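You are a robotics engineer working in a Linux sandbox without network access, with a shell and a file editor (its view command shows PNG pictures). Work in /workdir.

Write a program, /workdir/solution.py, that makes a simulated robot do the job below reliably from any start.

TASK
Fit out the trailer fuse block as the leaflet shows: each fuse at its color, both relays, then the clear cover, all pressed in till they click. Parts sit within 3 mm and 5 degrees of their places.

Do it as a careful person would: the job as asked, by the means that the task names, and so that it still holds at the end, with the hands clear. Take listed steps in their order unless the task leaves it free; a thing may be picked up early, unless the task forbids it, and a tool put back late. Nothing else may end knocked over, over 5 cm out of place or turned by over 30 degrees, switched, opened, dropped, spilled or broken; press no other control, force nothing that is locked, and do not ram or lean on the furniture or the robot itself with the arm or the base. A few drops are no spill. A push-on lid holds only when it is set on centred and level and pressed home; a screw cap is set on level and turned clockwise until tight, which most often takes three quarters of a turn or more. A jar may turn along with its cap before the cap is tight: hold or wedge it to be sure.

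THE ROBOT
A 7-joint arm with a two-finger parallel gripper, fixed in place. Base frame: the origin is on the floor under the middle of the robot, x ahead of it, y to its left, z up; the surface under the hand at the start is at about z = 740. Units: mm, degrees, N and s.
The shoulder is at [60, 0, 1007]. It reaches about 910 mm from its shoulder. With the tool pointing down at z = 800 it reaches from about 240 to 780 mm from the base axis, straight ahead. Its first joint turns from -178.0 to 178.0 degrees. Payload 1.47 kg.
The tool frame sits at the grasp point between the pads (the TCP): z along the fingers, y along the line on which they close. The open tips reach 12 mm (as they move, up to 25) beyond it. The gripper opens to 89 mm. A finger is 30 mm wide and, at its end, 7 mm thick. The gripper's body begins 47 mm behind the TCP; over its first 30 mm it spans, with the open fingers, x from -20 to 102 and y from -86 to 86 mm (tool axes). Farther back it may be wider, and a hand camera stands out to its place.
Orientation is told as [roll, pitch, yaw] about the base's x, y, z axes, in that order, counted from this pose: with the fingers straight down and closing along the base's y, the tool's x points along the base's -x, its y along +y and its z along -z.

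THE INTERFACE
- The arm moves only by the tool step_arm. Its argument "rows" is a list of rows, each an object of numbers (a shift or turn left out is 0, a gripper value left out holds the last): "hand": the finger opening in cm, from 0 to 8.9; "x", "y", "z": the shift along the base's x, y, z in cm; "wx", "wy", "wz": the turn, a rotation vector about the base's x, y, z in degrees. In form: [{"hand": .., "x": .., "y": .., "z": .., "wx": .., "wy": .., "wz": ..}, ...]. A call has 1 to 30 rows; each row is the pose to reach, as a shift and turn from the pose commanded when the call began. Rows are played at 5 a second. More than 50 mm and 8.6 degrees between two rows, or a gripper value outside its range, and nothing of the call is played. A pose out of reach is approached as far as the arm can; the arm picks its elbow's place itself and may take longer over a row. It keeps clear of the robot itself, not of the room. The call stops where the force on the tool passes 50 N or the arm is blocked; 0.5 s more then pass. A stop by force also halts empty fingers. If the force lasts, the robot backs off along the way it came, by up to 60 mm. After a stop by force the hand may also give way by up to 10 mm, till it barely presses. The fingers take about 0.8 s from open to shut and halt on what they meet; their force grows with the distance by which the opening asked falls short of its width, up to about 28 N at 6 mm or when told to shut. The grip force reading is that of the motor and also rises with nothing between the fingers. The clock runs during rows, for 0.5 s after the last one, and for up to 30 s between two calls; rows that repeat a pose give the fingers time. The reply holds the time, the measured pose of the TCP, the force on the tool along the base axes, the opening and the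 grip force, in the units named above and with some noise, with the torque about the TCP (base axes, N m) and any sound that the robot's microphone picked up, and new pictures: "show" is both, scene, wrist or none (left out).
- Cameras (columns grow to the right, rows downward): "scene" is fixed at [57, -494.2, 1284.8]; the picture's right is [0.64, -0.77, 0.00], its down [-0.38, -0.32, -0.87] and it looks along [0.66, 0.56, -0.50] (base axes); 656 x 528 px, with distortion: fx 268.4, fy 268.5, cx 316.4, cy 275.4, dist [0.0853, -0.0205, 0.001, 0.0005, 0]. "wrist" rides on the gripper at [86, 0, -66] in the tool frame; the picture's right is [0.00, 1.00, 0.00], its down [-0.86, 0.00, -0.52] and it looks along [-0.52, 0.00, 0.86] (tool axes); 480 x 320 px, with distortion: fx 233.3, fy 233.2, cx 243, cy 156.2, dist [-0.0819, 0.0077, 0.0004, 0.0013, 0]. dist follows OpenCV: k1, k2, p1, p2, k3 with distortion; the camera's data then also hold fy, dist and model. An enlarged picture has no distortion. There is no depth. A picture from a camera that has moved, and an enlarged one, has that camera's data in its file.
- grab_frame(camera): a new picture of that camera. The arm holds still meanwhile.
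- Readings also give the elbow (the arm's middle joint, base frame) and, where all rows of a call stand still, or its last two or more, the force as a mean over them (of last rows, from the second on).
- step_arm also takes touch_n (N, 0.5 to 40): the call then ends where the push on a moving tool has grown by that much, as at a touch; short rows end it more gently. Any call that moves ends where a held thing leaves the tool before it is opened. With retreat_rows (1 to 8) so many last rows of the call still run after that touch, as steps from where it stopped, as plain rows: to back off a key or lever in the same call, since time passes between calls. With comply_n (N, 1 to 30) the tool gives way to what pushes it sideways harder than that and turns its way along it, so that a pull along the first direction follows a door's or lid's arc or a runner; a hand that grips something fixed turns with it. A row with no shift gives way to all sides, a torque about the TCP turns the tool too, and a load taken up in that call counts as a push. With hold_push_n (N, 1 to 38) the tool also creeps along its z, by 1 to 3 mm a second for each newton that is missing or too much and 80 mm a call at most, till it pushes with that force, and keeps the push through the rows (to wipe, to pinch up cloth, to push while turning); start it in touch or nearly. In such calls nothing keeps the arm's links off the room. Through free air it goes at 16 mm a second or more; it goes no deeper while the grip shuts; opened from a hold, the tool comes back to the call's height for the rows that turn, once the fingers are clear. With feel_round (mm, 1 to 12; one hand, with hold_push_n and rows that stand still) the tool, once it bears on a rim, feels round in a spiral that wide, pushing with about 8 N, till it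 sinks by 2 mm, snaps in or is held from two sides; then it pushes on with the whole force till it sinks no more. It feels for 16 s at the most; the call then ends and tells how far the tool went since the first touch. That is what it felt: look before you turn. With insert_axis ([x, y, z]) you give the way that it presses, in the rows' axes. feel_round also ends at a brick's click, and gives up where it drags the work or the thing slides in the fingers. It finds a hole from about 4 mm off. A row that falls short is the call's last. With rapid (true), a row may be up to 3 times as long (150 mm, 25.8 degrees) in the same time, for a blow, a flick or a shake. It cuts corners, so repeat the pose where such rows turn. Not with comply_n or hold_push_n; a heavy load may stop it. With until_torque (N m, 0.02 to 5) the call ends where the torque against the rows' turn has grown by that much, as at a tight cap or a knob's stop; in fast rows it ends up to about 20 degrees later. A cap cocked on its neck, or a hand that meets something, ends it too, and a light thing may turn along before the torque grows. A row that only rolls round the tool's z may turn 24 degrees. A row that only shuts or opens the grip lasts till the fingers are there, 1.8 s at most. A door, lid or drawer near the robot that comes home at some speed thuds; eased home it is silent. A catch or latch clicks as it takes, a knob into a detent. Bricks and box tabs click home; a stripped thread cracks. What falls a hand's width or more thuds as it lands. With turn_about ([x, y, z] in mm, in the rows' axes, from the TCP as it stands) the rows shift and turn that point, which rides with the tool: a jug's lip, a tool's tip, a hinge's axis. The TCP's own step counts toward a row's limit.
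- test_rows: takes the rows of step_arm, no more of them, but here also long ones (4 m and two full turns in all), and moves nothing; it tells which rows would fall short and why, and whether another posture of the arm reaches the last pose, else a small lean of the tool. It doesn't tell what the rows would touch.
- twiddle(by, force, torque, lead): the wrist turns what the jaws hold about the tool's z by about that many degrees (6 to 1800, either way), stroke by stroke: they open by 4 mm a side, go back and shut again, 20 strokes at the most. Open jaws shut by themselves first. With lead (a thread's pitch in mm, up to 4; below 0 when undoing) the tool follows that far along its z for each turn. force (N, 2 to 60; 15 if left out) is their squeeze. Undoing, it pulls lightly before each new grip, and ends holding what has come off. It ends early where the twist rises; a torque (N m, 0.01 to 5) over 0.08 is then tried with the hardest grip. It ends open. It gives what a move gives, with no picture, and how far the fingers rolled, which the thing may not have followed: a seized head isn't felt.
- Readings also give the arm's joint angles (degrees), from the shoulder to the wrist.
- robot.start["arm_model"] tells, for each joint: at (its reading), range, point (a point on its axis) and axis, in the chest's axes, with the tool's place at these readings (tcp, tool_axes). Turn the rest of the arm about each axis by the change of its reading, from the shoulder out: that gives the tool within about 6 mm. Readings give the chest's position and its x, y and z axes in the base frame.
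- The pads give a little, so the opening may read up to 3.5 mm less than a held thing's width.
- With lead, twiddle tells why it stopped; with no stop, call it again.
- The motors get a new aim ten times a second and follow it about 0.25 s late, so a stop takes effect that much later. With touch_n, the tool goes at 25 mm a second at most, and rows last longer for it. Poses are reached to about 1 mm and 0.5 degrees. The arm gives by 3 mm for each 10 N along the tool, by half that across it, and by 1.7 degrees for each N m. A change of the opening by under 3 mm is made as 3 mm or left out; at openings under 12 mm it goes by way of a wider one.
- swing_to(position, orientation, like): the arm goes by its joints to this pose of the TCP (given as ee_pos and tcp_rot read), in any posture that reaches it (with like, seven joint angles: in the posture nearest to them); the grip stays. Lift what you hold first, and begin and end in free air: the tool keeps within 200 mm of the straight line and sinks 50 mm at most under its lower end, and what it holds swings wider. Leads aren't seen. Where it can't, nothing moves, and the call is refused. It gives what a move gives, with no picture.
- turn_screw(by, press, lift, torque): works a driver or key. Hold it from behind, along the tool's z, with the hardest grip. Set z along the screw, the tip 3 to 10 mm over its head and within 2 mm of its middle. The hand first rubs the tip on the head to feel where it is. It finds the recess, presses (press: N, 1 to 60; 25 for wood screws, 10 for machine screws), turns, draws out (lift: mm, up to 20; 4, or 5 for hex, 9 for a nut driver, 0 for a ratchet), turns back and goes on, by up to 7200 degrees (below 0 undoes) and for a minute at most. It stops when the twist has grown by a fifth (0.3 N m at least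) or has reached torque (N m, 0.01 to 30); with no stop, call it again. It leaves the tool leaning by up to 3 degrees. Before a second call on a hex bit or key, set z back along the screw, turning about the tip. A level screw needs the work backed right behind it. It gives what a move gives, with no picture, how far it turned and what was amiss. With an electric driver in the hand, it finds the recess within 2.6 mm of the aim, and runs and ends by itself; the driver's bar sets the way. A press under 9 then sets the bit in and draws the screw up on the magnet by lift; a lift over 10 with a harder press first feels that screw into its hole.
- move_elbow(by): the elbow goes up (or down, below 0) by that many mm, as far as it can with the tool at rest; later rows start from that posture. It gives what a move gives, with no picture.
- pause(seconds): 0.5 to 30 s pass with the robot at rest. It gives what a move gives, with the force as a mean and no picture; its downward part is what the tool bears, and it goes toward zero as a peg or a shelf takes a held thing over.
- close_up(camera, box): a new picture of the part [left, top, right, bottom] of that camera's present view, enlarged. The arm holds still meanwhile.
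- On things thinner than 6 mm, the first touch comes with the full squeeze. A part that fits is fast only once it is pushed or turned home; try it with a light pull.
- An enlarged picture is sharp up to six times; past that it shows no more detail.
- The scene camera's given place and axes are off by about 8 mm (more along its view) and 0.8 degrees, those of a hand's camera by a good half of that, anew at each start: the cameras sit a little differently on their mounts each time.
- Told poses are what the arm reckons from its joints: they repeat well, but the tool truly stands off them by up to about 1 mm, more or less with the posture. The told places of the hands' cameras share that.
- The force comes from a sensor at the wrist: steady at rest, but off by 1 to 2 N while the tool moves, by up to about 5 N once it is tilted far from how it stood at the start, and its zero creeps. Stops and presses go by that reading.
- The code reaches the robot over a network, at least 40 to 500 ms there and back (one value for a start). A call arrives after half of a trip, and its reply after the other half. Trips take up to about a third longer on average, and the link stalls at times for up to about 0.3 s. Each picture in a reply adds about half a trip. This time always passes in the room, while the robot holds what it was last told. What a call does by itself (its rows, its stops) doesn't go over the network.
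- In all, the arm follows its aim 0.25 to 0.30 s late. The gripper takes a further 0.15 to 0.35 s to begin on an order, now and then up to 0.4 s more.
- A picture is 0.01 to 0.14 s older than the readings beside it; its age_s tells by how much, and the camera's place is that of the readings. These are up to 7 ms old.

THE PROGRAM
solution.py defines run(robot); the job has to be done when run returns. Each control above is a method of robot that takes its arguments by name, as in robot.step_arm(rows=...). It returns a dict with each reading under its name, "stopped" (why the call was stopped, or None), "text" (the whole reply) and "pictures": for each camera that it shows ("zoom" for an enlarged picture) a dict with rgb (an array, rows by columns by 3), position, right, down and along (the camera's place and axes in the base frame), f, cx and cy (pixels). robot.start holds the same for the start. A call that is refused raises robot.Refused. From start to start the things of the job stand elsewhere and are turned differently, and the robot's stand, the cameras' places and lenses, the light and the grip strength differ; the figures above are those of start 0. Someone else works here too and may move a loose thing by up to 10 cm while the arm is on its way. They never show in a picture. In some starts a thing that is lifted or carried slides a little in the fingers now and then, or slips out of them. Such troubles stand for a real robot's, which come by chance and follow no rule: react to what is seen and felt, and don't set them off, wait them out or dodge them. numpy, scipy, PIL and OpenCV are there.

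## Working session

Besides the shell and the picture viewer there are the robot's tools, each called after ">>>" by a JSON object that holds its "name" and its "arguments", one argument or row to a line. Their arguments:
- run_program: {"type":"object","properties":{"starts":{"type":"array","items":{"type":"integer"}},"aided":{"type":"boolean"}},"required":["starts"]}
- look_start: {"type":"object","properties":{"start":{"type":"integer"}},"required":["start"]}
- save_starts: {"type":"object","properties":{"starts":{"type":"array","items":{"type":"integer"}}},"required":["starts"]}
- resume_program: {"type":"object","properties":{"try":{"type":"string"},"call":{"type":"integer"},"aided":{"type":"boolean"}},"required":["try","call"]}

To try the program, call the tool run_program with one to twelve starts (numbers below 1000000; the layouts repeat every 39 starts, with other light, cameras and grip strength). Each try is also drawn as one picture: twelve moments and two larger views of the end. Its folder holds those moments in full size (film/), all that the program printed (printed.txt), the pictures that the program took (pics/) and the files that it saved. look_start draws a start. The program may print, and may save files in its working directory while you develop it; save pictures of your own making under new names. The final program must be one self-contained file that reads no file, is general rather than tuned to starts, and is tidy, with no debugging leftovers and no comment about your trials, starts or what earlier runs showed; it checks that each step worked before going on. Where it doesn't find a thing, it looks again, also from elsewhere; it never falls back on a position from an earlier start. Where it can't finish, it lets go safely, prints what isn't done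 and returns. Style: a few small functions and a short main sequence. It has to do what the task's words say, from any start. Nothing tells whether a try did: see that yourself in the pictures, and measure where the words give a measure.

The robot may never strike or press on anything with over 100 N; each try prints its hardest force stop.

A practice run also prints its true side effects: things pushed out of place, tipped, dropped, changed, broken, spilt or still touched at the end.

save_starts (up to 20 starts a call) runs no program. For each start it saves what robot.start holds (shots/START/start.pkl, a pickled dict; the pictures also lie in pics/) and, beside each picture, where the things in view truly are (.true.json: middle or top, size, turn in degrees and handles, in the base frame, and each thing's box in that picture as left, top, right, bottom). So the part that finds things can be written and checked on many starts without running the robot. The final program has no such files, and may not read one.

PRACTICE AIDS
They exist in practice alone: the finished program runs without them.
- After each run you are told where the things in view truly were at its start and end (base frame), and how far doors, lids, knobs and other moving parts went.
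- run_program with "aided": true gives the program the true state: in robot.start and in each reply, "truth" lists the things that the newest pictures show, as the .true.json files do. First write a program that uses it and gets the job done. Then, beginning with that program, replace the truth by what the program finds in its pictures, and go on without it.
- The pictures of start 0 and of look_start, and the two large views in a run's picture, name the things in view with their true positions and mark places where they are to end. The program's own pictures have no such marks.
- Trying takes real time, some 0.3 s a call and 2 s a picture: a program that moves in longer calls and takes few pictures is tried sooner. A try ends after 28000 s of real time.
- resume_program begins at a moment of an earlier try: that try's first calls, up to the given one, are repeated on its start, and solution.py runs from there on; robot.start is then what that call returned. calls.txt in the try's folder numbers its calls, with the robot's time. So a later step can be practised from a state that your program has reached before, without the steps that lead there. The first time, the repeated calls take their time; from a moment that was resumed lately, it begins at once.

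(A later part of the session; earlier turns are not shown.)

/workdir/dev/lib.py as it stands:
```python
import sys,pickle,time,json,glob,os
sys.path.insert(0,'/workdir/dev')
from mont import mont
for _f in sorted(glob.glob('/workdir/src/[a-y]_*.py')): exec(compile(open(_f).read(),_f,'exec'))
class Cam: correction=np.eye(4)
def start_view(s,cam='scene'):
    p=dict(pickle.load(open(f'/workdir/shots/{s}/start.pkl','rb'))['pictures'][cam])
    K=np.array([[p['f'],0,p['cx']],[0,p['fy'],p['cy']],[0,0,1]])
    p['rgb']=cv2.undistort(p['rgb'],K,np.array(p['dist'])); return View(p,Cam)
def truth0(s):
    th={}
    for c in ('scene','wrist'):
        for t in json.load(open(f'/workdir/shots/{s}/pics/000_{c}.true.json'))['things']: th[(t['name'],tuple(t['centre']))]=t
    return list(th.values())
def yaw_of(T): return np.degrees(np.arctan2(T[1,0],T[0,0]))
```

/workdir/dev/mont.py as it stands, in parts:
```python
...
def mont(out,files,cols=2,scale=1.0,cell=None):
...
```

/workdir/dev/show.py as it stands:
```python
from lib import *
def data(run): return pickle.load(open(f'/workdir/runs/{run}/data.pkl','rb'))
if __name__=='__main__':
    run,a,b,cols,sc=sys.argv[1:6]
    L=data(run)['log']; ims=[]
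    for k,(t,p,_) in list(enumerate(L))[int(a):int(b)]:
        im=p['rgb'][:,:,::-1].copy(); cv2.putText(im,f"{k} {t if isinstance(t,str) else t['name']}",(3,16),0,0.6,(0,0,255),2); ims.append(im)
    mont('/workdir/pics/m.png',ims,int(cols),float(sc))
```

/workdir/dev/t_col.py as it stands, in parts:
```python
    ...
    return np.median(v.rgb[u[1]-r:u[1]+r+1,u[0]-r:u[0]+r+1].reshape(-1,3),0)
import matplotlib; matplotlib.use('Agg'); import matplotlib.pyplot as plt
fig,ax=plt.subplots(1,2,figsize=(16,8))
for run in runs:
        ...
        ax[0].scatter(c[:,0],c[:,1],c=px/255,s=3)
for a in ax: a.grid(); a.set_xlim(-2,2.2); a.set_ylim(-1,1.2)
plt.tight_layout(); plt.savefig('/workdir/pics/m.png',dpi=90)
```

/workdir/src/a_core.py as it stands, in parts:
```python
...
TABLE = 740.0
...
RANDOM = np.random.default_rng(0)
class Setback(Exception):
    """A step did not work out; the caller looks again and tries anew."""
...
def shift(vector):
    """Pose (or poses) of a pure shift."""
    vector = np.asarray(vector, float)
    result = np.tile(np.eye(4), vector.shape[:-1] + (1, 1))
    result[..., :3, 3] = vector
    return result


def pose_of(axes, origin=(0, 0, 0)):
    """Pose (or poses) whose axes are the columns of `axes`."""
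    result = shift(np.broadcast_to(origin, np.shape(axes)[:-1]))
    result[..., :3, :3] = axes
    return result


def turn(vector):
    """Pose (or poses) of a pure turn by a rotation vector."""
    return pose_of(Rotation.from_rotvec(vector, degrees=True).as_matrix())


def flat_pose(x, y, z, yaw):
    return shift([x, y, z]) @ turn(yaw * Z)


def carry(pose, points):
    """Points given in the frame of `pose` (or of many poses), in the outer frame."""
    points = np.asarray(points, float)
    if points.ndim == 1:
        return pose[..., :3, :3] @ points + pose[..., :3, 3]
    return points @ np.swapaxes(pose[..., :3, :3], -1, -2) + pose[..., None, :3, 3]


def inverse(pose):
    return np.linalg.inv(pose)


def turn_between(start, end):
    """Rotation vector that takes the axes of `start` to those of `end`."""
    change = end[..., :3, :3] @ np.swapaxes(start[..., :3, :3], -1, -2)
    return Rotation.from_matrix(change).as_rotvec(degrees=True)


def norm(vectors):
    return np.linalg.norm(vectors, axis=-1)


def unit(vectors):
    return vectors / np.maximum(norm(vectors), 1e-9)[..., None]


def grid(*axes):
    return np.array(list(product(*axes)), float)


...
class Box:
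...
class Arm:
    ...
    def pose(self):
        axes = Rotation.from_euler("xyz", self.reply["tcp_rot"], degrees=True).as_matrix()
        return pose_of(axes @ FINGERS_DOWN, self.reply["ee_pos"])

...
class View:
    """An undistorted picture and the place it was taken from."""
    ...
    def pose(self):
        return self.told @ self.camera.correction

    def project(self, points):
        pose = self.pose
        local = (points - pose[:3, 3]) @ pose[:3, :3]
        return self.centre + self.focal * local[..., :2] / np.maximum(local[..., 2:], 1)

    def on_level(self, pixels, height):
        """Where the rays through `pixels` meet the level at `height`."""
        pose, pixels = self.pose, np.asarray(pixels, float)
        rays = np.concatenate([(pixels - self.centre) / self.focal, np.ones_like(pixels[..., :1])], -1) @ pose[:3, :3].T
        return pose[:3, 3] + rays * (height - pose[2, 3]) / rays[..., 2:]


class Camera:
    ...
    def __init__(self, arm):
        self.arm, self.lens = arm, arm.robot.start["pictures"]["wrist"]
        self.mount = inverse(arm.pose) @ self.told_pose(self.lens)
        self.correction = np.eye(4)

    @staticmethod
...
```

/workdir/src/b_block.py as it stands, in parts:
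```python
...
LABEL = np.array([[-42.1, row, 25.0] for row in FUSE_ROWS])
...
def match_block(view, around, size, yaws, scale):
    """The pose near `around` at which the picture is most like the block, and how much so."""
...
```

View /workdir/pics/m.png

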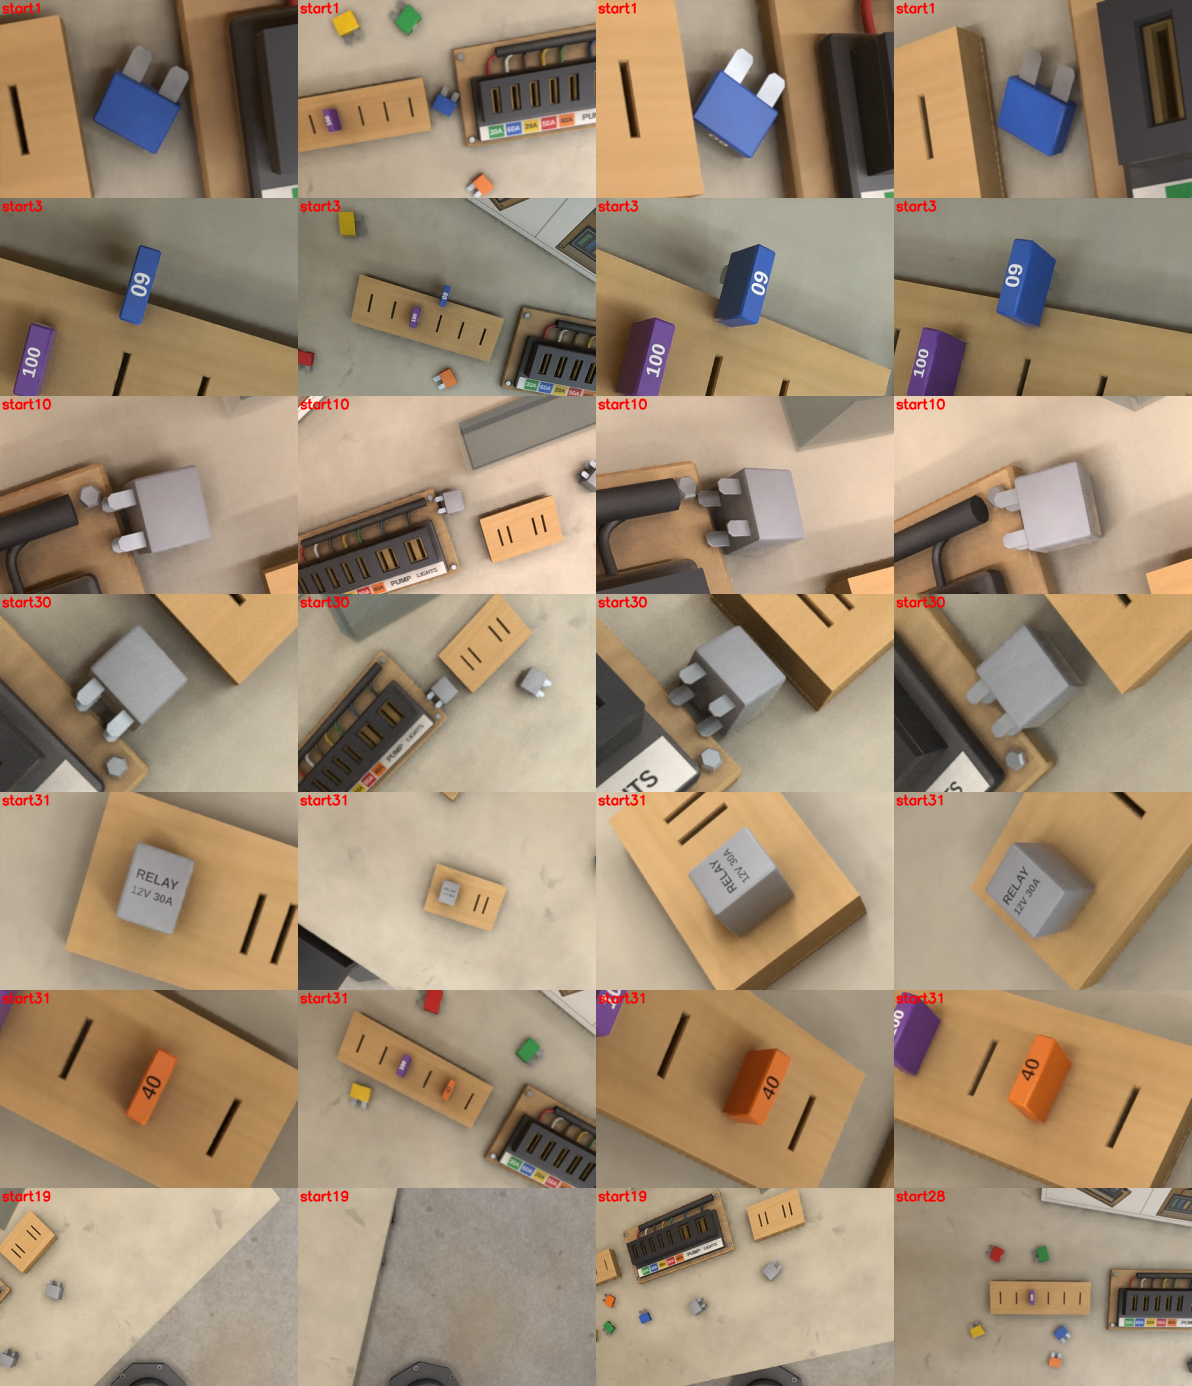

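```bash
cd /workdir && python - <<'EOF'
s=open('dev/t_col.py').read()
s=s.replace("import matplotlib; matplotlib.use('Agg'); import matplotlib.pyplot as plt\nfig,ax=plt.subplots(1,2,figsize=(16,8))","""class Ax:
    def __init__(s,k,x0,x1,y0,y1,g):
        s.k,s.x0,s.y1=k,x0,y1; s.im=np.full((int((y1-y0)*k),int((x1-x0)*k),3),255,np.uint8)
        for x in np.arange(-3,3,g): cv2.line(s.im,(int((x-x0)*k),0),(int((x-x0)*k),2000),(220,220,220)); cv2.putText(s.im,'%.1f'%x,(int((x-x0)*k),12),0,.4,(0,0,0)); cv2.line(s.im,(0,int((y1-x)*k)),(2000,int((y1-x)*k)),(220,220,220)); cv2.putText(s.im,'%.1f'%x,(0,int((y1-x)*k)),0,.4,(0,0,0))
    def scatter(a,x,y,c,s):
        for X_,Y_,C in zip(x,y,c): cv2.circle(a.im,(int((X_-a.x0)*a.k),int((a.y1-Y_)*a.k)),0 if s<3 else 1,(C[::-1]*255).tolist(),-1)
class Two:
    def __init__(s,*a): s.a=a
    def scatter(s,*a,**k):
        for x in s.a: x.scatter(*a,**k)
A0,A1,A2=Ax(200,-2,2.2,-1,1.2,.5),Ax(200,-2,2.2,-1,1.2,.5),Ax(1400,-.6,.6,-.15,.15,.1)
ax=[Two(A0,A2),A1]""")
s=s[:s.index("for a in ax: a.grid")]+"cv2.imwrite('/workdir/pics/m.png',np.vstack([np.hstack([A0.im,A1.im]),A2.im]))\n"
open('dev/t_col.py','w').write(s)
EOF
python dev/t_col.py
```

```text
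008_start8 [0.15 0.03] [[140, 129, 110], [133, 122, 104], [130, 119, 102]]Traceback (most recent call last):
  File "/workdir/dev/t_col.py", line 35, in <module>
    ax[0].scatter(c[:,0],c[:,1],c=px/255,s=3)
    ~~~~~~~~~~~~~^^^^^^^^^^^^^^^^^^^^^^^^^^^^
TypeError: Two.scatter() got multiple values for argument 's'
```

View /workdir/pics/m.png

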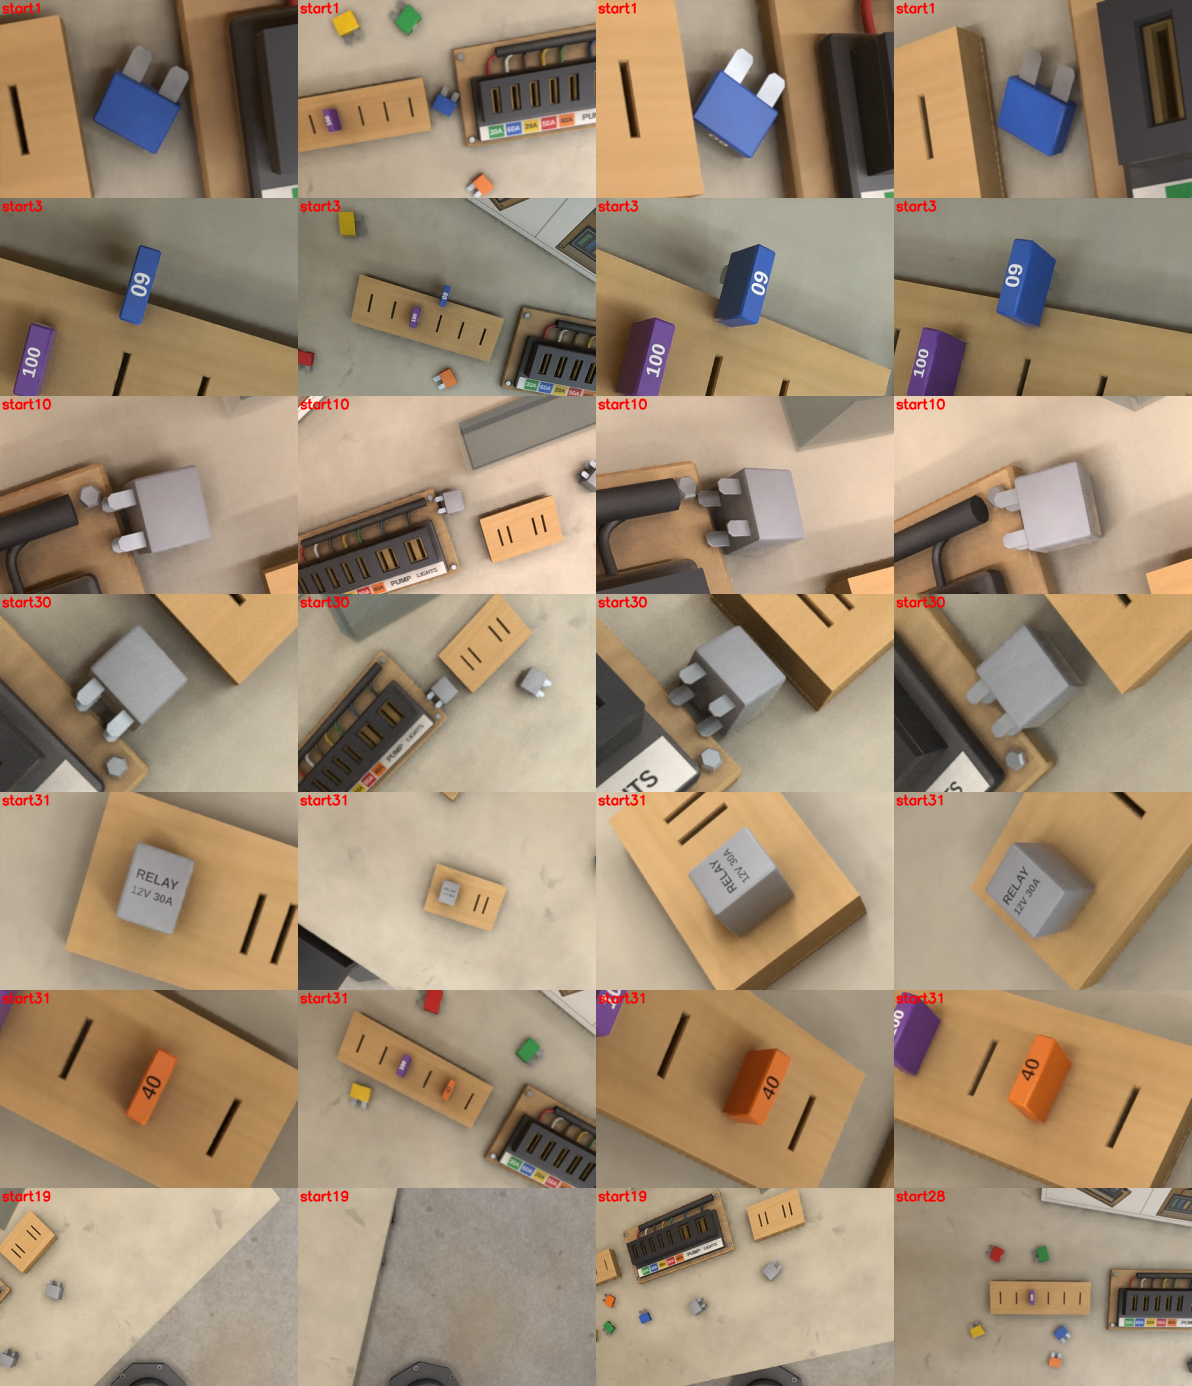

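```bash
cd /workdir && sed -i 's/def scatter(s,\*a,\*\*k):/def scatter(me,*a,**k):/; s/for x in s.a: x.scatter/for x in me.a: x.scatter/' dev/t_col.py && rm pics/m.png && python dev/t_col.py
```

```text
008_start8 [0.15 0.03] [[140, 129, 110], [133, 122, 104], [130, 119, 102]]
009_start1 [0.22 0.02] [[177, 156, 132], [160, 141, 118], [165, 149, 129]]
009_start2 [0.19 0.04] [[158, 147, 124], [165, 150, 124], [155, 144, 124]]
009_start3 [0.11 0.05] [[152, 146, 129], [131, 126, 107], [146, 141, 125]]
009_start10 [0.26 0.01] [[206, 174, 146], [177, 151, 124], [208, 180, 155]]
009_start19 [0.27 0.04] [[159, 139, 112], [149, 129, 103], [170, 149, 120]]
009_start28 [0.19 0.03] [[166, 147, 124], [154, 138, 115], [152, 140, 120]]
009_start30 [0.21 0.04] [[163, 145, 120], [152, 136, 111], [166, 152, 127]]
009_start31 [0.23 0.03] [[175, 156, 132], [166, 147, 120], [165, 148, 126]]
```

View /workdir/pics/m.png

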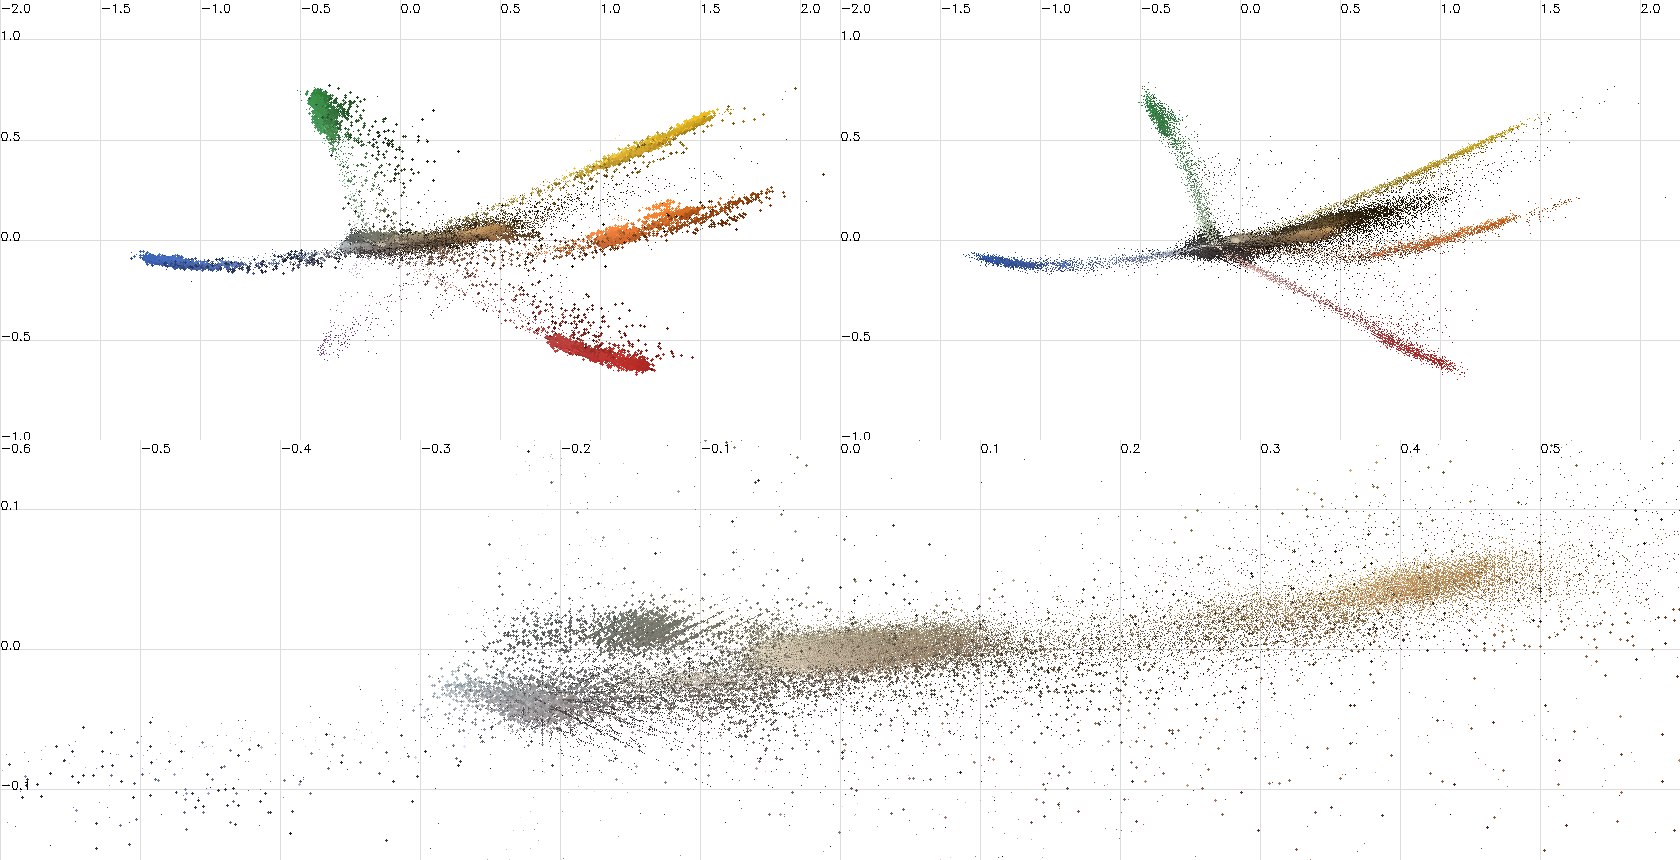

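```bash
cd /workdir
cat > src/c_vision.py <<'EOF'


# ---------------------------------------------------------------- colours
# A tint is (red against blue, green against both) on a log scale, counted from the table's.

TINTS = {"table": (0, 0), "wood": (0.42, 0.04), "shaded wood": (0.72, 0.13), "relay": (-0.21, -0.04),
         "cover": (-0.15, 0.017), "green": (-0.35, 0.5), "blue": (-1.0, -0.1), "yellow": (1.1, 0.42),
         "red": (0.9, -0.5), "orange": (1.1, 0.03), "purple": (-0.35, -0.45), "paper": (-0.11, -0.025)}
FUSE_COLOURS = ("green", "blue", "yellow", "red", "orange")


def blurred(image, sigma):
    return cv2.GaussianBlur(image, (0, 0), sigma)


def log_colours(view):
    return np.log(view.rgb.astype(np.float32) + 8)


def raw_tints(view):
    red, green, blue = np.moveaxis(blurred(log_colours(view), 1.2), -1, 0)
    return np.stack([red - blue, green - (red + blue) / 2], -1)


def likeness(view, name):
    """How much each pixel has the tint `name` rather than another one, from 0 to 1."""
    tints = raw_tints(view) - view.camera.table_tint
    rivals = ("table", "wood") if name == "paper" else set(TINTS) - {name, "paper"}
    own, *others = (norm((tints - TINTS[key]) * (1, 3.5)) for key in (name, *rivals))
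    like = np.clip(0.5 + (np.min(others, 0) - own) / 0.12, 0, 1)
    if name in ("relay", "paper"):
        grey = blurred(view.rgb.mean(-1), 1.2)
        like *= np.clip((grey / np.median(grey) - 0.5) / 0.15, 0, 1)
    return like.astype(np.float32)


def silhouette(view, boxes):
    """The pixels that these boxes take up."""
    mask = np.zeros(view.rgb.shape[:2], np.uint8)
    for box in boxes:
        corners = np.clip(view.project(box.corners()), -20000, 20000).round().astype(np.int32)
        cv2.fillConvexPoly(mask, cv2.convexHull(corners), 1)
    return mask > 0


def opened(mask, pixels):
    side = max(1, int(pixels)) | 1
    return cv2.morphologyEx(mask.astype(np.uint8), cv2.MORPH_OPEN, cv2.getStructuringElement(cv2.MORPH_ELLIPSE, (side, side)))


def blobs(view, name, height, thinnest, areas, hidden=()):
    """Middles of the patches of a tint, laid onto the level at `height`."""
    mask = (likeness(view, name) > 0.5) & ~silhouette(view, hidden)
    mask = opened(mask, thinnest * view.focal / (view.pose[2, 3] - height))
    middles = []
    for contour in cv2.findContours(mask, cv2.RETR_EXTERNAL, cv2.CHAIN_APPROX_SIMPLE)[0]:
        outline = view.on_level(cv2.convexHull(contour)[:, 0], height)
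        moments = cv2.moments(outline[:, :2].astype(np.float32))
        if areas[0] < moments["m00"] < areas[1]:
            middles.append(np.array([moments["m10"] / moments["m00"], moments["m01"] / moments["m00"], height]))
    return middles


def calibrate(camera, views, block):
    """Refines the block's pose and the camera's mounting by the label's coloured squares.

    Returns the pose and the colours in the order of the sockets.
    """
    sightings = []
    for view, colour in product(views, FUSE_COLOURS):
        for middle in blobs(view, colour, TABLE + LABEL[0, 2], 0.8, (270, 430)):
            place = carry(inverse(block), middle)
            if abs(place[0] - LABEL[0, 0]) < 14 and LABEL[-1, 1] - 20 < place[1] < LABEL[0, 1] + 20:
                sightings.append((view, colour, view.project(middle), place[1]))
    rows = {colour: [row for _, seen, _, row in sightings if seen == colour] for colour in FUSE_COLOURS}
    if min(map(len, rows.values())) < 2:
        raise Setback("the label is not in clear view")
    colours = sorted(rows, key=lambda colour: -np.median(rows[colour]))

    def misfit(values):
        camera.correction = shift(values[:3]) @ turn(values[3:6])
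        squares = carry(block @ flat_pose(*values[6:8], 0, values[8]), LABEL)
        errors = [(view.on_level(pixel, squares[0, 2]) - squares[colours.index(colour)])[:2]
                  for view, colour, pixel, _ in sightings]
        return np.r_[np.ravel(errors), values[:3] / 12, values[3:6] / 1.2]

    values = least_squares(misfit, np.zeros(9), loss="soft_l1", f_scale=0.4).x
    if np.median(np.abs(misfit(values))) > 0.7:
        raise Setback("the label does not fit the block")
    return block @ flat_pose(*values[6:8], 0, values[8]), colours


# ---------------------------------------------------------------- fitting shapes to pictures

class Shape:
    """A box, with blades below it, as points along its edges. Its frame is at the box's middle."""

    def __init__(self, size, blades=(), blade_width=0.0, blade_length=0.0, clear=False):
        self.size, self.blade_length, self.clear = np.array(size, float), blade_length, clear
        half, edges = self.size / 2, []
        for axis, first, second in product(range(3), (-1, 1), (-1, 1)):
            along, one, other = np.roll(np.eye(3), -axis, 0) * [[1], [first], [second]]
            count = int(np.ceil(9 * half[axis] / half.max()))
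            for share in (np.arange(count) + 0.5) / count * 1.8 - 0.9:
                edges.append([(share * along + one + other) * half, along, one, other])
        for (x, y), side in product(blades, (-0.5, 0.5)):
            for share in (0.2, 0.45, 0.7):
                edges.append([[x + side * blade_width, y, -half[2] - share * blade_length], Z, 0 * Z, 0 * Z])
            edges.append([[x + side * 2, y, -half[2] - blade_length], X, 0 * Z, 0 * Z])
        self.points, self.along, *self.faces = np.array(edges, float).transpose(1, 0, 2)
        self.is_blade = norm(self.faces[0]) == 0
        tips = [[x + side * blade_width, y, -half[2] - blade_length] for x, y in blades for side in (-0.5, 0.5)]
        self.corners = np.vstack([Box(np.eye(4), size).corners(), *tips])

    def hull(self, pose, margin=0.0):
        """A box round the whole thing."""
        return Box(pose @ shift(-self.blade_length / 2 * Z), self.size + self.blade_length * Z + 2 * margin)

    def seen_from(self, eyes):
        """How well each edge point shows from each eye, and whether it lies on the outline."""
        sight = unit(eyes[:, None] - self.points)
        one, other = ((sight * face).sum(-1) for face in self.faces)
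        outline = one * other < 0
        weight = np.where(outline, 1, np.clip(np.minimum(one, other) / 0.3, 0.5 * self.clear, 0.6))
        rays, starts = sight[:, self.is_blade] + 1e-9, self.points[self.is_blade]
        near, far = (-self.size / 2 - starts) / rays, (self.size / 2 - starts) / rays
        weight[:, self.is_blade] = np.maximum(np.minimum(near, far).max(-1), 0) > np.maximum(near, far).min(-1)
        return weight * np.sqrt(1 - np.minimum((sight * self.along).sum(-1) ** 2, 1)), outline


FUSE = Shape((29.2, 8.9, 21.6), grid((-8, 8), [0]), 8.0, 12.7)
RELAY = Shape((30.0, 24.0, 27.0), grid((-8.5, 8.5), (-6.8, 6.8)), 6.3, 11.0)
COVER = Shape((59.0, 227.0, 51.0), clear=True)
SHEET = Shape((1.0, 420.0, 297.0))
ON_TABLE, UPRIGHT, FREELY = (1, 1, 0, 0, 0, 1), (1, 1, 1, 0, 0, 1), (1,) * 6


def edge_field(view, like, sigma):
    """Per pixel: the edge's strength as a doubled-angle vector, and the slope of the likeness."""
    image = blurred(np.dstack([log_colours(view), like]), sigma)
    down, right = (2.5 * sigma * slope for slope in np.gradient(image, axis=(0, 1)))
    doubled = np.stack([(right ** 2 - down ** 2)[..., :3].sum(-1), 2 * (right * down)[..., :3].sum(-1)], -1)
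    step = np.sqrt(norm(doubled))[..., None] + 1e-6
    return np.dstack([doubled / (step * (step + 0.2)), right[..., 3], down[..., 3]]).astype(np.float32)


def agreement(shape, poses, view, field):
    """For each pose: the support that the picture gives its edges, and how much of them is in view."""
    relative = inverse(view.pose) @ poses
    weight, outline = shape.seen_from(-np.einsum("nij,ni->nj", relative[:, :3, :3], relative[:, :3, 3]))
    points, along = carry(relative, shape.points), shape.along @ np.swapaxes(relative[:, :3, :3], 1, 2)
    spots = points[..., :2] / np.maximum(points[..., 2:], 1)
    normal = unit(along[..., :2] - spots * along[..., 2:])[..., ::-1] * (1, -1)
    inward = np.sign((normal * (relative[:, None, :2, 3] / relative[:, None, 2:3, 3] - spots)).sum(-1))
    pixels = (view.centre + view.focal * spots).astype(np.float32)
    weight *= (np.abs(pixels / view.rgb.shape[1::-1] - 0.5) < 0.495).all(-1)
    values = cv2.remap(field, pixels, None, cv2.INTER_LINEAR)
    nx, ny = np.moveaxis(normal, -1, 0)
    edge = np.maximum(values[..., 0] * (nx * nx - ny * ny) + values[..., 1] * 2 * nx * ny, 0)
    colour = outline * inward * (values[..., 2] * nx + values[..., 3] * ny)
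    return (weight * (edge + 0.5 * colour)).sum(1), weight.sum(1)


def fit(shape, tint, views, poses, freedom, scales, axes=np.eye(3)):
    """Moves each of `poses` till the shape's edges lie on the pictures' edges, from coarse to fine.

    `freedom` tells which shifts and turns along `axes` are allowed. Returns the best pose and its quality.
    """
    poses, likes = np.reshape(poses, (-1, 4, 4)), [likeness(view, tint) for view in views]
    steps = np.array(freedom) * np.repeat([1, 130 / shape.size.max()], 3)

    def moved(start, change):
        result = turn(change[:, 3:] @ axes.T) @ start
        result[:, :3, 3] = start[:, :3, 3] + change[:, :3] @ axes.T
        return result

    def scores(candidates):
        support, shown = np.sum([agreement(shape, candidates, *pair) for pair in zip(views, fields)], 0)
        return support - 0.3 * shown, support / (shown + 5)

    for scale in scales:
        sigmas = [max(1, scale * view.focal / norm(view.pose - poses[0])[:3].max()) for view in views]
        fields = [edge_field(*parts) for parts in zip(views, likes, sigmas)]
        for spread in scale * np.geomspace(1.3, 0.4, 8):
            change = RANDOM.normal(0, spread, (len(poses), 32, 6)) * steps
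            score = scores(moved(np.repeat(poses, 32, 0), change.reshape(-1, 6)))[0].reshape(-1, 32)
            best = np.argsort(-score, 1)[:, :5, None]
            poses = moved(poses, np.take_along_axis(change, best, 1).mean(1))
        poses = poses[np.argsort(-scores(poses)[0])[:max(3, len(poses) // 3)]]
    return poses[0], scores(poses[:1])[1][0]
EOF
python - <<'EOF'
s=open('/workdir/src/c_vision.py').read()
s=s.replace("norm(view.pose - poses[0])[:3].max())","norm((view.pose - poses[0])[:3, 3]))")
open('/workdir/src/c_vision.py','w').write(s)
s=open('/workdir/src/a_core.py').read()
s=s.replace("""        self.correction = np.eye(4)
""","""        self.correction, self.table_tint = np.eye(4), np.zeros(2)
""")
open('/workdir/src/a_core.py','w').write(s)
EOF
cat > dev/t_cal.py <<'EOF'
from show import *
runs=['008_start8']+[f'009_start{s}' for s in (1,2,3,10,19,28,30,31)]
class C: pass
def setup(run):
    d=data(run); cam=C(); cam.correction=np.eye(4)
    L=[(t,View(p,cam)) for t,p,_ in d['log']]
    sv=[v for t,v in L if t=='survey']
    cam.table_tint=np.median(np.concatenate([raw_tints(v)[::4,::4].reshape(-1,2) for v in sv]),0)
    v=[v for t,v in L if t=='first'][-1]; tg=v.on_level([240,160],740)
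    sc,T=match_block(v,shift(tg),900,range(-60,61,5),5); sc,T=match_block(v,T,400,np.arange(-5,5,1.),2.5)
    B,col=calibrate(cam,[v for t,v in L if t=='label'],T)
    return d,cam,L,B,col
if __name__=='__main__':
  for run in runs:
    d,cam,L,B,col=setup(run)
    print(run,B[:2,3].round(1),round(yaw_of(B),2),cam.correction[:3,3].round(1),turn_between(np.eye(4),cam.correction).round(2),col[0],col[-1])
EOF
python dev/t_cal.py
```

```text
008_start8 [ 530.6 -191.3] 0.06 [ 1.1 -2.7  3.5] [-0.02  0.5  -0.11] green orangeTraceback (most recent call last):
  File "/workdir/dev/t_cal.py", line 15, in <module>
    d,cam,L,B,col=setup(run)
                  ~~~~~^^^^^
  File "/workdir/dev/t_cal.py", line 11, in setup
    B,col=calibrate(cam,[v for t,v in L if t=='label'],T)
          ~~~~~~~~~^^^^^^^^^^^^^^^^^^^^^^^^^^^^^^^^^^^^^^
  File "/workdir/src/c_vision.py", line 77, in calibrate
    raise Setback("the label is not in clear view")
lib.Setback: the label is not in clear view
```

```bash
cd /workdir && cat > dev/t_x.py <<'EOF'
from t_cal import *
for run in runs[1:4]:
    d=data(run); cam=C(); cam.correction=np.eye(4)
    L=[(t,View(p,cam)) for t,p,_ in d['log']]
    sv=[v for t,v in L if t=='survey']
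    cam.table_tint=np.median(np.concatenate([raw_tints(v)[::4,::4].reshape(-1,2) for v in sv]),0)
    v=[v for t,v in L if t=='first'][-1]; tg=v.on_level([240,160],740)
    sc,T=match_block(v,shift(tg),900,range(-60,61,5),5); sc,T=match_block(v,T,400,np.arange(-5,5,1.),2.5); print(sc,T[:2,3],yaw_of(T))
    for v in [v for t,v in L if t=='label']:
        print([[carry(inverse(T),m)[:2].round().tolist() for m in blobs(v,c,765,0.8,(200,600))] for c in FUSE_COLOURS])
EOF
python dev/t_x.py; python dev/show.py 009_start1 0 11 4 0.6
```

```text
0.74176645 [ 583.10178135 -203.04251808] 0.0
[[[-42.0, 56.0]], [[-42.0, 31.0]], [[-42.0, 5.0]], [[-42.0, -21.0]], [[-41.0, -46.0]]]
[[[-44.0, 58.0]], [[-44.0, 32.0]], [], [], []]
[[[-42.0, 53.0]], [[-42.0, 28.0]], [[-42.0, 2.0]], [[-43.0, -20.0]], [[-119.0, 66.0]]]
[[[-42.0, 56.0]], [[-42.0, 31.0]], [[-42.0, 6.0]], [[-42.0, -19.0]], [[-42.0, -45.0]]]
0.794815 [ 524.60306388 -141.13392825] 0.0
[[[-39.0, 96.0]], [[-39.0, 71.0]], [[-39.0, 46.0]], [[-39.0, 21.0]], [[-39.0, -5.0]]]
[[[-38.0, 93.0]], [[-38.0, 68.0]], [[-38.0, 43.0]], [[-38.0, 17.0]], [[-38.0, -8.0]]]
[[[-37.0, 98.0]], [[-37.0, 73.0]], [[-37.0, 48.0]], [[-37.0, 22.0]], [[-37.0, -3.0]]]
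[[[-41.0, 93.0]], [[-41.0, 68.0]], [[-41.0, 44.0]], [[-41.0, 19.0]], [[-41.0, -6.0]]]
0.7992841 [ 585.88333023 -136.81909817] 0.0
[[[-43.0, 93.0]], [[-44.0, 69.0]], [[-44.0, 45.0]], [[-44.0, 20.0]], [[-44.0, -4.0]]]
[[[-49.0, 96.0]], [[-49.0, 72.0]], [[-49.0, 48.0]], [[-49.0, 24.0]], []]
[[[-42.0, 88.0]], [[-42.0, 64.0]], [[-42.0, 39.0]], [[-42.0, 15.0]], [[-43.0, -9.0]]]
[[[-42.0, 93.0]], [[-42.0, 69.0]], [[-43.0, 44.0]], [[-43.0, 20.0]], [[-43.0, -4.0]]]
```

View /workdir/pics/m.png

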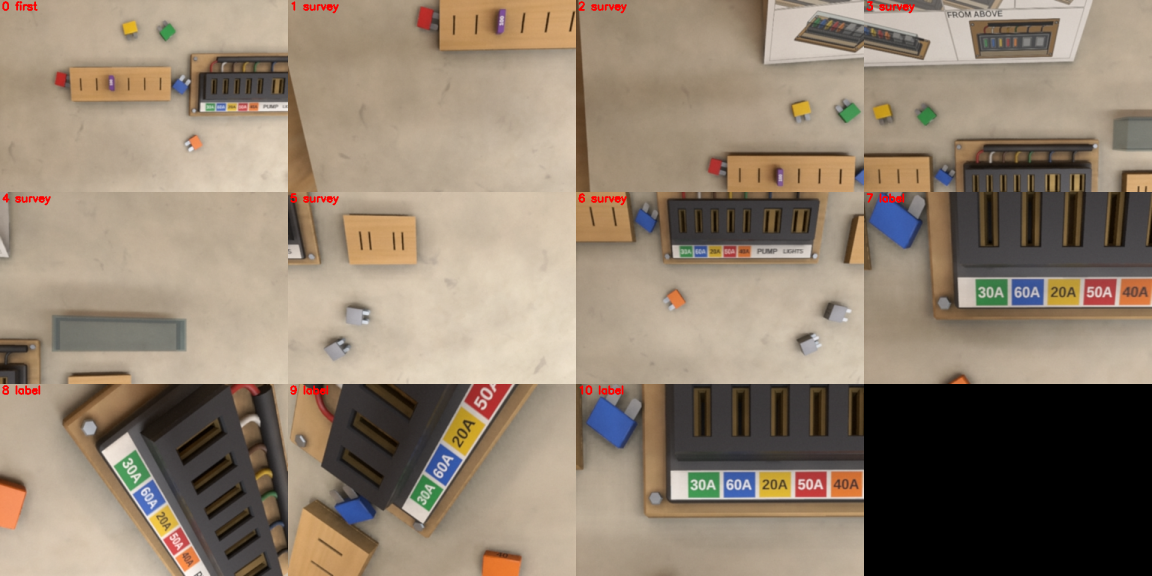

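```bash
cd /workdir && python - <<'EOF'
s=open('src/c_vision.py').read()
i=s.index("TINTS = {"); j=s.index("FUSE_COLOURS =")
s=s[:i]+'''TINTS = {"table": [(0, 0)], "wood": [(0.42, 0.04), (0.72, 0.13)], "paper": [(-0.11, -0.025)],
         "relay": [(-0.21, -0.04)], "cover": [(-0.15, 0.017)], "purple": [(-0.3, -0.35)],
         "green": [(-0.3, 0.4)], "blue": [(-0.75, -0.1)], "red": [(0.6, -0.38), (1.1, -0.6)],
         "yellow": [(0.62, 0.22), (1.1, 0.42)], "orange": [(0.68, -0.07), (1.1, 0.03), (1.6, 0.17)]}
'''+s[j:]
s=s.replace("""    own, *others = (norm((tints - TINTS[key]) * (1, 3.5)) for key in (name, *rivals))
    like = np.clip(0.5 + (np.min(others, 0) - own) / 0.12, 0, 1)
""","""    own, other = (np.min([np.hypot(tints[..., 0] - a, 3.5 * (tints[..., 1] - b)) for key in keys for a, b in TINTS[key]], 0)
                  for keys in ([name], rivals))
    like = np.clip(0.5 + (other - own) / 0.12, 0, 1)
""")
open('src/c_vision.py','w').write(s)
s=open('dev/t_cal.py').read()
s=s.replace("    B,col=","""    v=[v for t,v in L if t=='survey'][-1 if '009' in run else 3]; sc,T=match_block(v,T,450,np.arange(-5,5,1.),2.5)
    B,col=""").replace("cam.correction=np.eye(4)","cam.correction=np.eye(4)")
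open('dev/t_cal.py','w').write(s)
EOF
cat > src/d_find.py <<'EOF'


# ---------------------------------------------------------------- finding the loose things

LYING, ON_EDGE, ON_HEAD = turn(90 * X), turn(90 * Y), turn(180 * X)


def resting(shape, pose):
    """The pose moved up or down till the shape touches the table."""
    return shift((TABLE - carry(pose, shape.corners)[:, 2].min()) * Z) @ pose


def meeting_point(views, points):
    """The place nearest to the rays from each view through its point."""
    eyes = np.array([view.pose[:3, 3] for view in views])
    rays = unit(np.array(points) - eyes)
    across = np.eye(3) - rays[:, :, None] * rays[:, None, :]
    return np.linalg.solve(across.sum(0), np.einsum("nij,nj->i", across, eyes))


def fit_part(shape, tint, views, middle):
    """The pose of a fuse or relay near `middle`, however it lies or stands, and the quality of the fit."""
    starts = [flat_pose(*middle, yaw) @ stance
              for stance, arc in ((LYING, 360), (ON_EDGE, 360), (np.eye(4), 180), (ON_HEAD, 180))
              for yaw in range(0, arc, 30)]
    pose, quality = fit(shape, tint, views, starts, FREELY, (2.6, 1.6, 0.8, 0.4))
    if quality < 0:
        return pose, quality
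    axis = pose[:3, np.abs(pose[2, :3]).argmax()]
    level = pose_of((turn(np.degrees(np.cross(axis * np.sign(axis[2]), Z))) @ pose)[:3, :3], pose[:3, 3])
    if abs(axis[2]) > np.cos(np.radians(6)):
        on_table = norm((resting(shape, level) - level)[:3, 3]) < 2.5
        start, freedom = (resting(shape, level), ON_TABLE) if on_table else (level, UPRIGHT)
        return fit(shape, tint, views, start, freedom, (0.6, 0.3))
    return pose, quality
EOF
cat > dev/t_fit.py <<'EOF'
from t_cal import *
def draw(v,shape,T,col=(0,0,255)):
    im=v.rgb[:,:,::-1].copy(); w,_=shape.seen_from(carry(inverse(T),v.pose[:3,3])[None])
    for u,k in zip(v.project(carry(T,shape.points)),w[0]):
        if k>0.1 and abs(u).max()<1e4: cv2.circle(im,(int(u[0]*8),int(u[1]*8)),16,col,-1,cv2.LINE_AA,3)
    return im
if __name__=='__main__':
  ims=[]
  for run in (sys.argv[1:] or runs):
    d,cam,L,B,col=setup(run)
    print(run,B[:2,3].round(1),round(yaw_of(B),2),cam.correction[:3,3].round(1),turn_between(np.eye(4),cam.correction).round(2))
    groups={}
    for t,v in L:
        if not isinstance(t,str) and 'cover' not in t['name'] and v.focal>600: groups.setdefault(str(t),(t,[]))[1].append(v)
    for t,vs in groups.values():
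        tint=t['name'].split()[0]; sh=RELAY if tint=='relay' else FUSE; t0=time.time()
        pts=[min(blobs(v,tint,t['centre'][2],5,(120,2500)),key=lambda m:norm(m-t['centre']),default=None) for v in vs]
        ok=[k for k,p in enumerate(pts) if p is not None]
        if len(ok)<2: print('  no blob',tint); continue
        m=meeting_point([vs[k] for k in ok],[pts[k] for k in ok])
        T,q=fit_part(sh,tint,vs,m); u=-T[:3,2]
        c=sh.hull(T).pose[:3,3]; yaw=np.degrees(np.arctan2(u[1],u[0])); tilt=np.degrees(np.arccos(T[2,2]))
        dy=(yaw-t['yaw']+180)%360-180 if t['tilt']==90 else (yaw_of(T)+90-t['yaw']+90)%180-90
        bad=norm(c-t['centre'])>1.8 or abs(tilt-t['tilt'])>3 or (abs(dy)>2 and t['tilt'] in(0,90)) or q<0.5
        if bad or t['tilt']!=90: print('  ',tint,'q %.2f'%q,(c-t['centre']).round(1),'dyaw %.1f tilt %.0f/%d'%(dy,tilt,t['tilt']),'blob',(m-T[:3,3]).round(),len(ok),'%.1fs'%(time.time()-t0),'BAD'*int(bad))
        else: print('   ok',tint,'%.2f'%q,(c-t['centre']).round(1)[:2],'%.1f'%dy,end='')
        if bad: ims+=[draw(v,sh,T) for v in vs]
    print()
  if ims: mont('/workdir/pics/m.png',ims[:18],6,0.55)
EOF
python dev/t_fit.py
```

```text
008_start8 [ 530.7 -191.3] 0.05 [ 1.1 -2.7  3.7] [-0.04  0.5  -0.07]
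   ok relay 0.50 [0.7 0.1] 0.0   relay q 0.46 [ 0.1 -0.5  0. ] dyaw 1.2 tilt 90/90 blob [ 3. -3.  8.] 3 2.0s BAD
   orange q 0.81 [-0.3 -0.2  0. ] dyaw 0.5 tilt 110/111 blob [ 0. -0.  2.] 3 1.2s 
   ok blue 0.78 [-0.3 -0.7] -0.1   green q 0.73 [-0.6 -1.   0.5] dyaw 30.4 tilt 90/90 blob [-0.  0.  2.] 3 1.4s BAD
   ok red 0.66 [ 0.2 -1. ] -0.3   ok yellow 0.78 [-0.2 -0.3] -0.5
009_start1 [ 581.3 -242.4] 0.08 [0.1 0.4 9.4] [0.19 0.14 0.18]
   ok relay 0.55 [ 0. -1.] -0.4   ok relay 0.58 [ 0.4 -1.5] 0.2   ok orange 0.80 [-0.3 -0.3] -0.0   blue q 0.81 [-0.5 -1.4  0.4] dyaw -0.1 tilt 105/105 blob [-0. -0.  1.] 3 1.3s 
   ok green 0.80 [-0.  -1.3] 0.0   ok yellow 0.74 [ 0.3 -0.9] -0.1   red q 0.78 [-0.3 -1.6  0.5] dyaw -116.5 tilt 90/90 blob [0. 0. 2.] 3 1.4s BAD

009_start2 [ 530.3 -141.1] -0.02 [-1.   0.8  4. ] [1.16 0.32 0.02]
   relay q 0.40 [ 0.1 -1.3  0. ] dyaw 76.0 tilt 90/90 blob [-5.  2.  6.] 3 2.1s BAD
   relay q 0.39 [-0.  -1.2  0. ] dyaw -1.2 tilt 90/90 blob [-5.  1.  4.] 3 2.0s BAD
   ok blue 0.60 [ 0.7 -0.2] 0.1   ok orange 0.65 [-1.4 -0.3] -1.1   green q 0.57 [ 0.5 -0.5  0.5] dyaw -15.5 tilt 90/90 blob [-0. -0.  3.] 3 1.4s BAD
   ok red 0.66 [ 0.9 -0.8] 0.5   yellow q 0.44 [ 1.1 -0.7  0.5] dyaw 1.3 tilt 90/90 blob [-1.  0.  1.] 3 1.5s BAD

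009_start3 [ 579.8 -141.2] -0.23 [ 4.4  2.5 -0.5] [-0.56 -0.15 -0.05]
   ok relay 0.54 [-1.3 -0. ] -0.0   ok relay 0.58 [-0.5  0.6] -0.2   ok green 0.78 [-1.4 -0.2] -0.7   ok orange 0.82 [-0.8 -0.2] -0.2   blue q 0.82 [-1.7 -0.3  0.7] dyaw -0.6 tilt 0/0 blob [ 0. -1.  3.] 2 1.5s BAD
   ok yellow 0.74 [-0.7 -0.8] -0.0   ok red 0.81 [-0.8  0.1] 0.2
009_start10 [581.8 -41.4] -0.01 [-2.1 -3.2 -3.1] [0.21 0.09 0.01]
   ok relay 0.55 [0.2 0.4] -0.5   relay q 0.60 [ 0.7  0.2 -0.3] dyaw -0.1 tilt 105/105 blob [-1. -1. 15.] 3 1.8s 
   ok blue 0.79 [ 0.3 -0.2] -0.0   ok green 0.76 [ 1.2 -0.1] -0.1   ok orange 0.81 [ 0.9 -0.6] -0.1   ok red 0.85 [ 0.7 -1. ] -0.4   ok yellow 0.76 [ 1. -1.] -0.1
009_start19 [510.5 451.1] 44.92 [ -0.5   2.1 -11.2] [0.24 0.13 0.05]
   relay q 0.58 [-0.1 -2.1  0. ] dyaw -0.1 tilt 90/90 blob [ 3. -2. 11.] 3 2.0s BAD
   relay q 0.60 [-0.8 -2.   0. ] dyaw -0.1 tilt 90/90 blob [ 2. -2. 13.] 3 2.1s BAD
   ok blue 0.81 [-0.2 -1.6] 0.6   green q 0.82 [-0.  -1.8  0.5] dyaw -0.3 tilt 90/90 blob [ 0. -0.  1.] 3 1.5s BAD
   orange q 0.85 [ 0.  -2.1  0.5] dyaw -0.3 tilt 90/90 blob [-0.  0.  0.] 3 1.4s BAD
   ok yellow 0.83 [-0.  -1.5] -0.5   ok red 0.85 [-0.3 -1.5] 0.0
009_start28 [ 531.4 -291.1] -0.44 [ 2.7 -0.   1.1] [-0.29  0.47  0.05]
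   relay q 0.48 [-0.1  0.4  0. ] dyaw -0.2 tilt 90/90 blob [ 2. -3.  7.] 3 1.9s BAD
   ok relay 0.55 [1.  0.2] -0.5   ok blue 0.76 [0.9 0.1] 0.1   ok orange 0.82 [0.6 0.4] -0.3   ok green 0.77 [1.2 0.4] -0.5   ok red 0.78 [0.3 0.2] -0.5   ok yellow 0.73 [0.6 0.1] -0.9
009_start30 [ 529.9 -290.7] -0.45 [ 6.8  4.3 -1.3] [0.06 0.54 0.04]
   ok relay 0.53 [-0.9 -0. ] -0.2   relay q 0.51 [ -0.8 -10.   -3. ] dyaw -0.9 tilt 76/104 blob [-1. -1. 14.] 3 1.8s BAD
   ok blue 0.78 [-0.9  1.1] -1.0   orange q 0.74 [-1.1  0.8 -0.1] dyaw 0.3 tilt 110/112 blob [-0. -0.  1.] 3 1.3s 
   ok green 0.74 [-0.4  0.2] -0.7   ok yellow 0.74 [-0.4  0. ] -0.8   ok red 0.74 [-1.1 -0.3] -0.6
009_start31 [530.5   9.7] 0.4 [-2.5  4.8 -5.7] [0.35 0.21 0.05]
   ok relay 0.54 [-0.9  0.3] 0.3   relay q 0.67 [-0.7 -0.1 -0.9] dyaw 0.6 tilt 0/0 blob [-0. -1. 11.] 3 2.0s 
   ok blue 0.72 [-1.5  0.4] -0.1   ok green 0.72 [-0.5  0.4] 1.0   orange q 0.74 [-1.3  0.7 -0.7] dyaw 0.7 tilt 0/0 blob [ 0. -0.  1.] 3 1.5s 
   ok red 0.74 [-1.1  1. ] -0.0   ok yellow 0.73 [-0.8  1. ] 0.6
```

```bash
cd /workdir && sed -i 's/if bad: ims+=/if abs(dy)>5 and t["tilt"]==90 or abs(tilt-t["tilt"])>4 or q<0.42: ims+=/' dev/t_fit.py && python dev/t_fit.py 008_start8 009_start1 009_start2 009_start30 >/dev/null
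```

```text
(no output)
```

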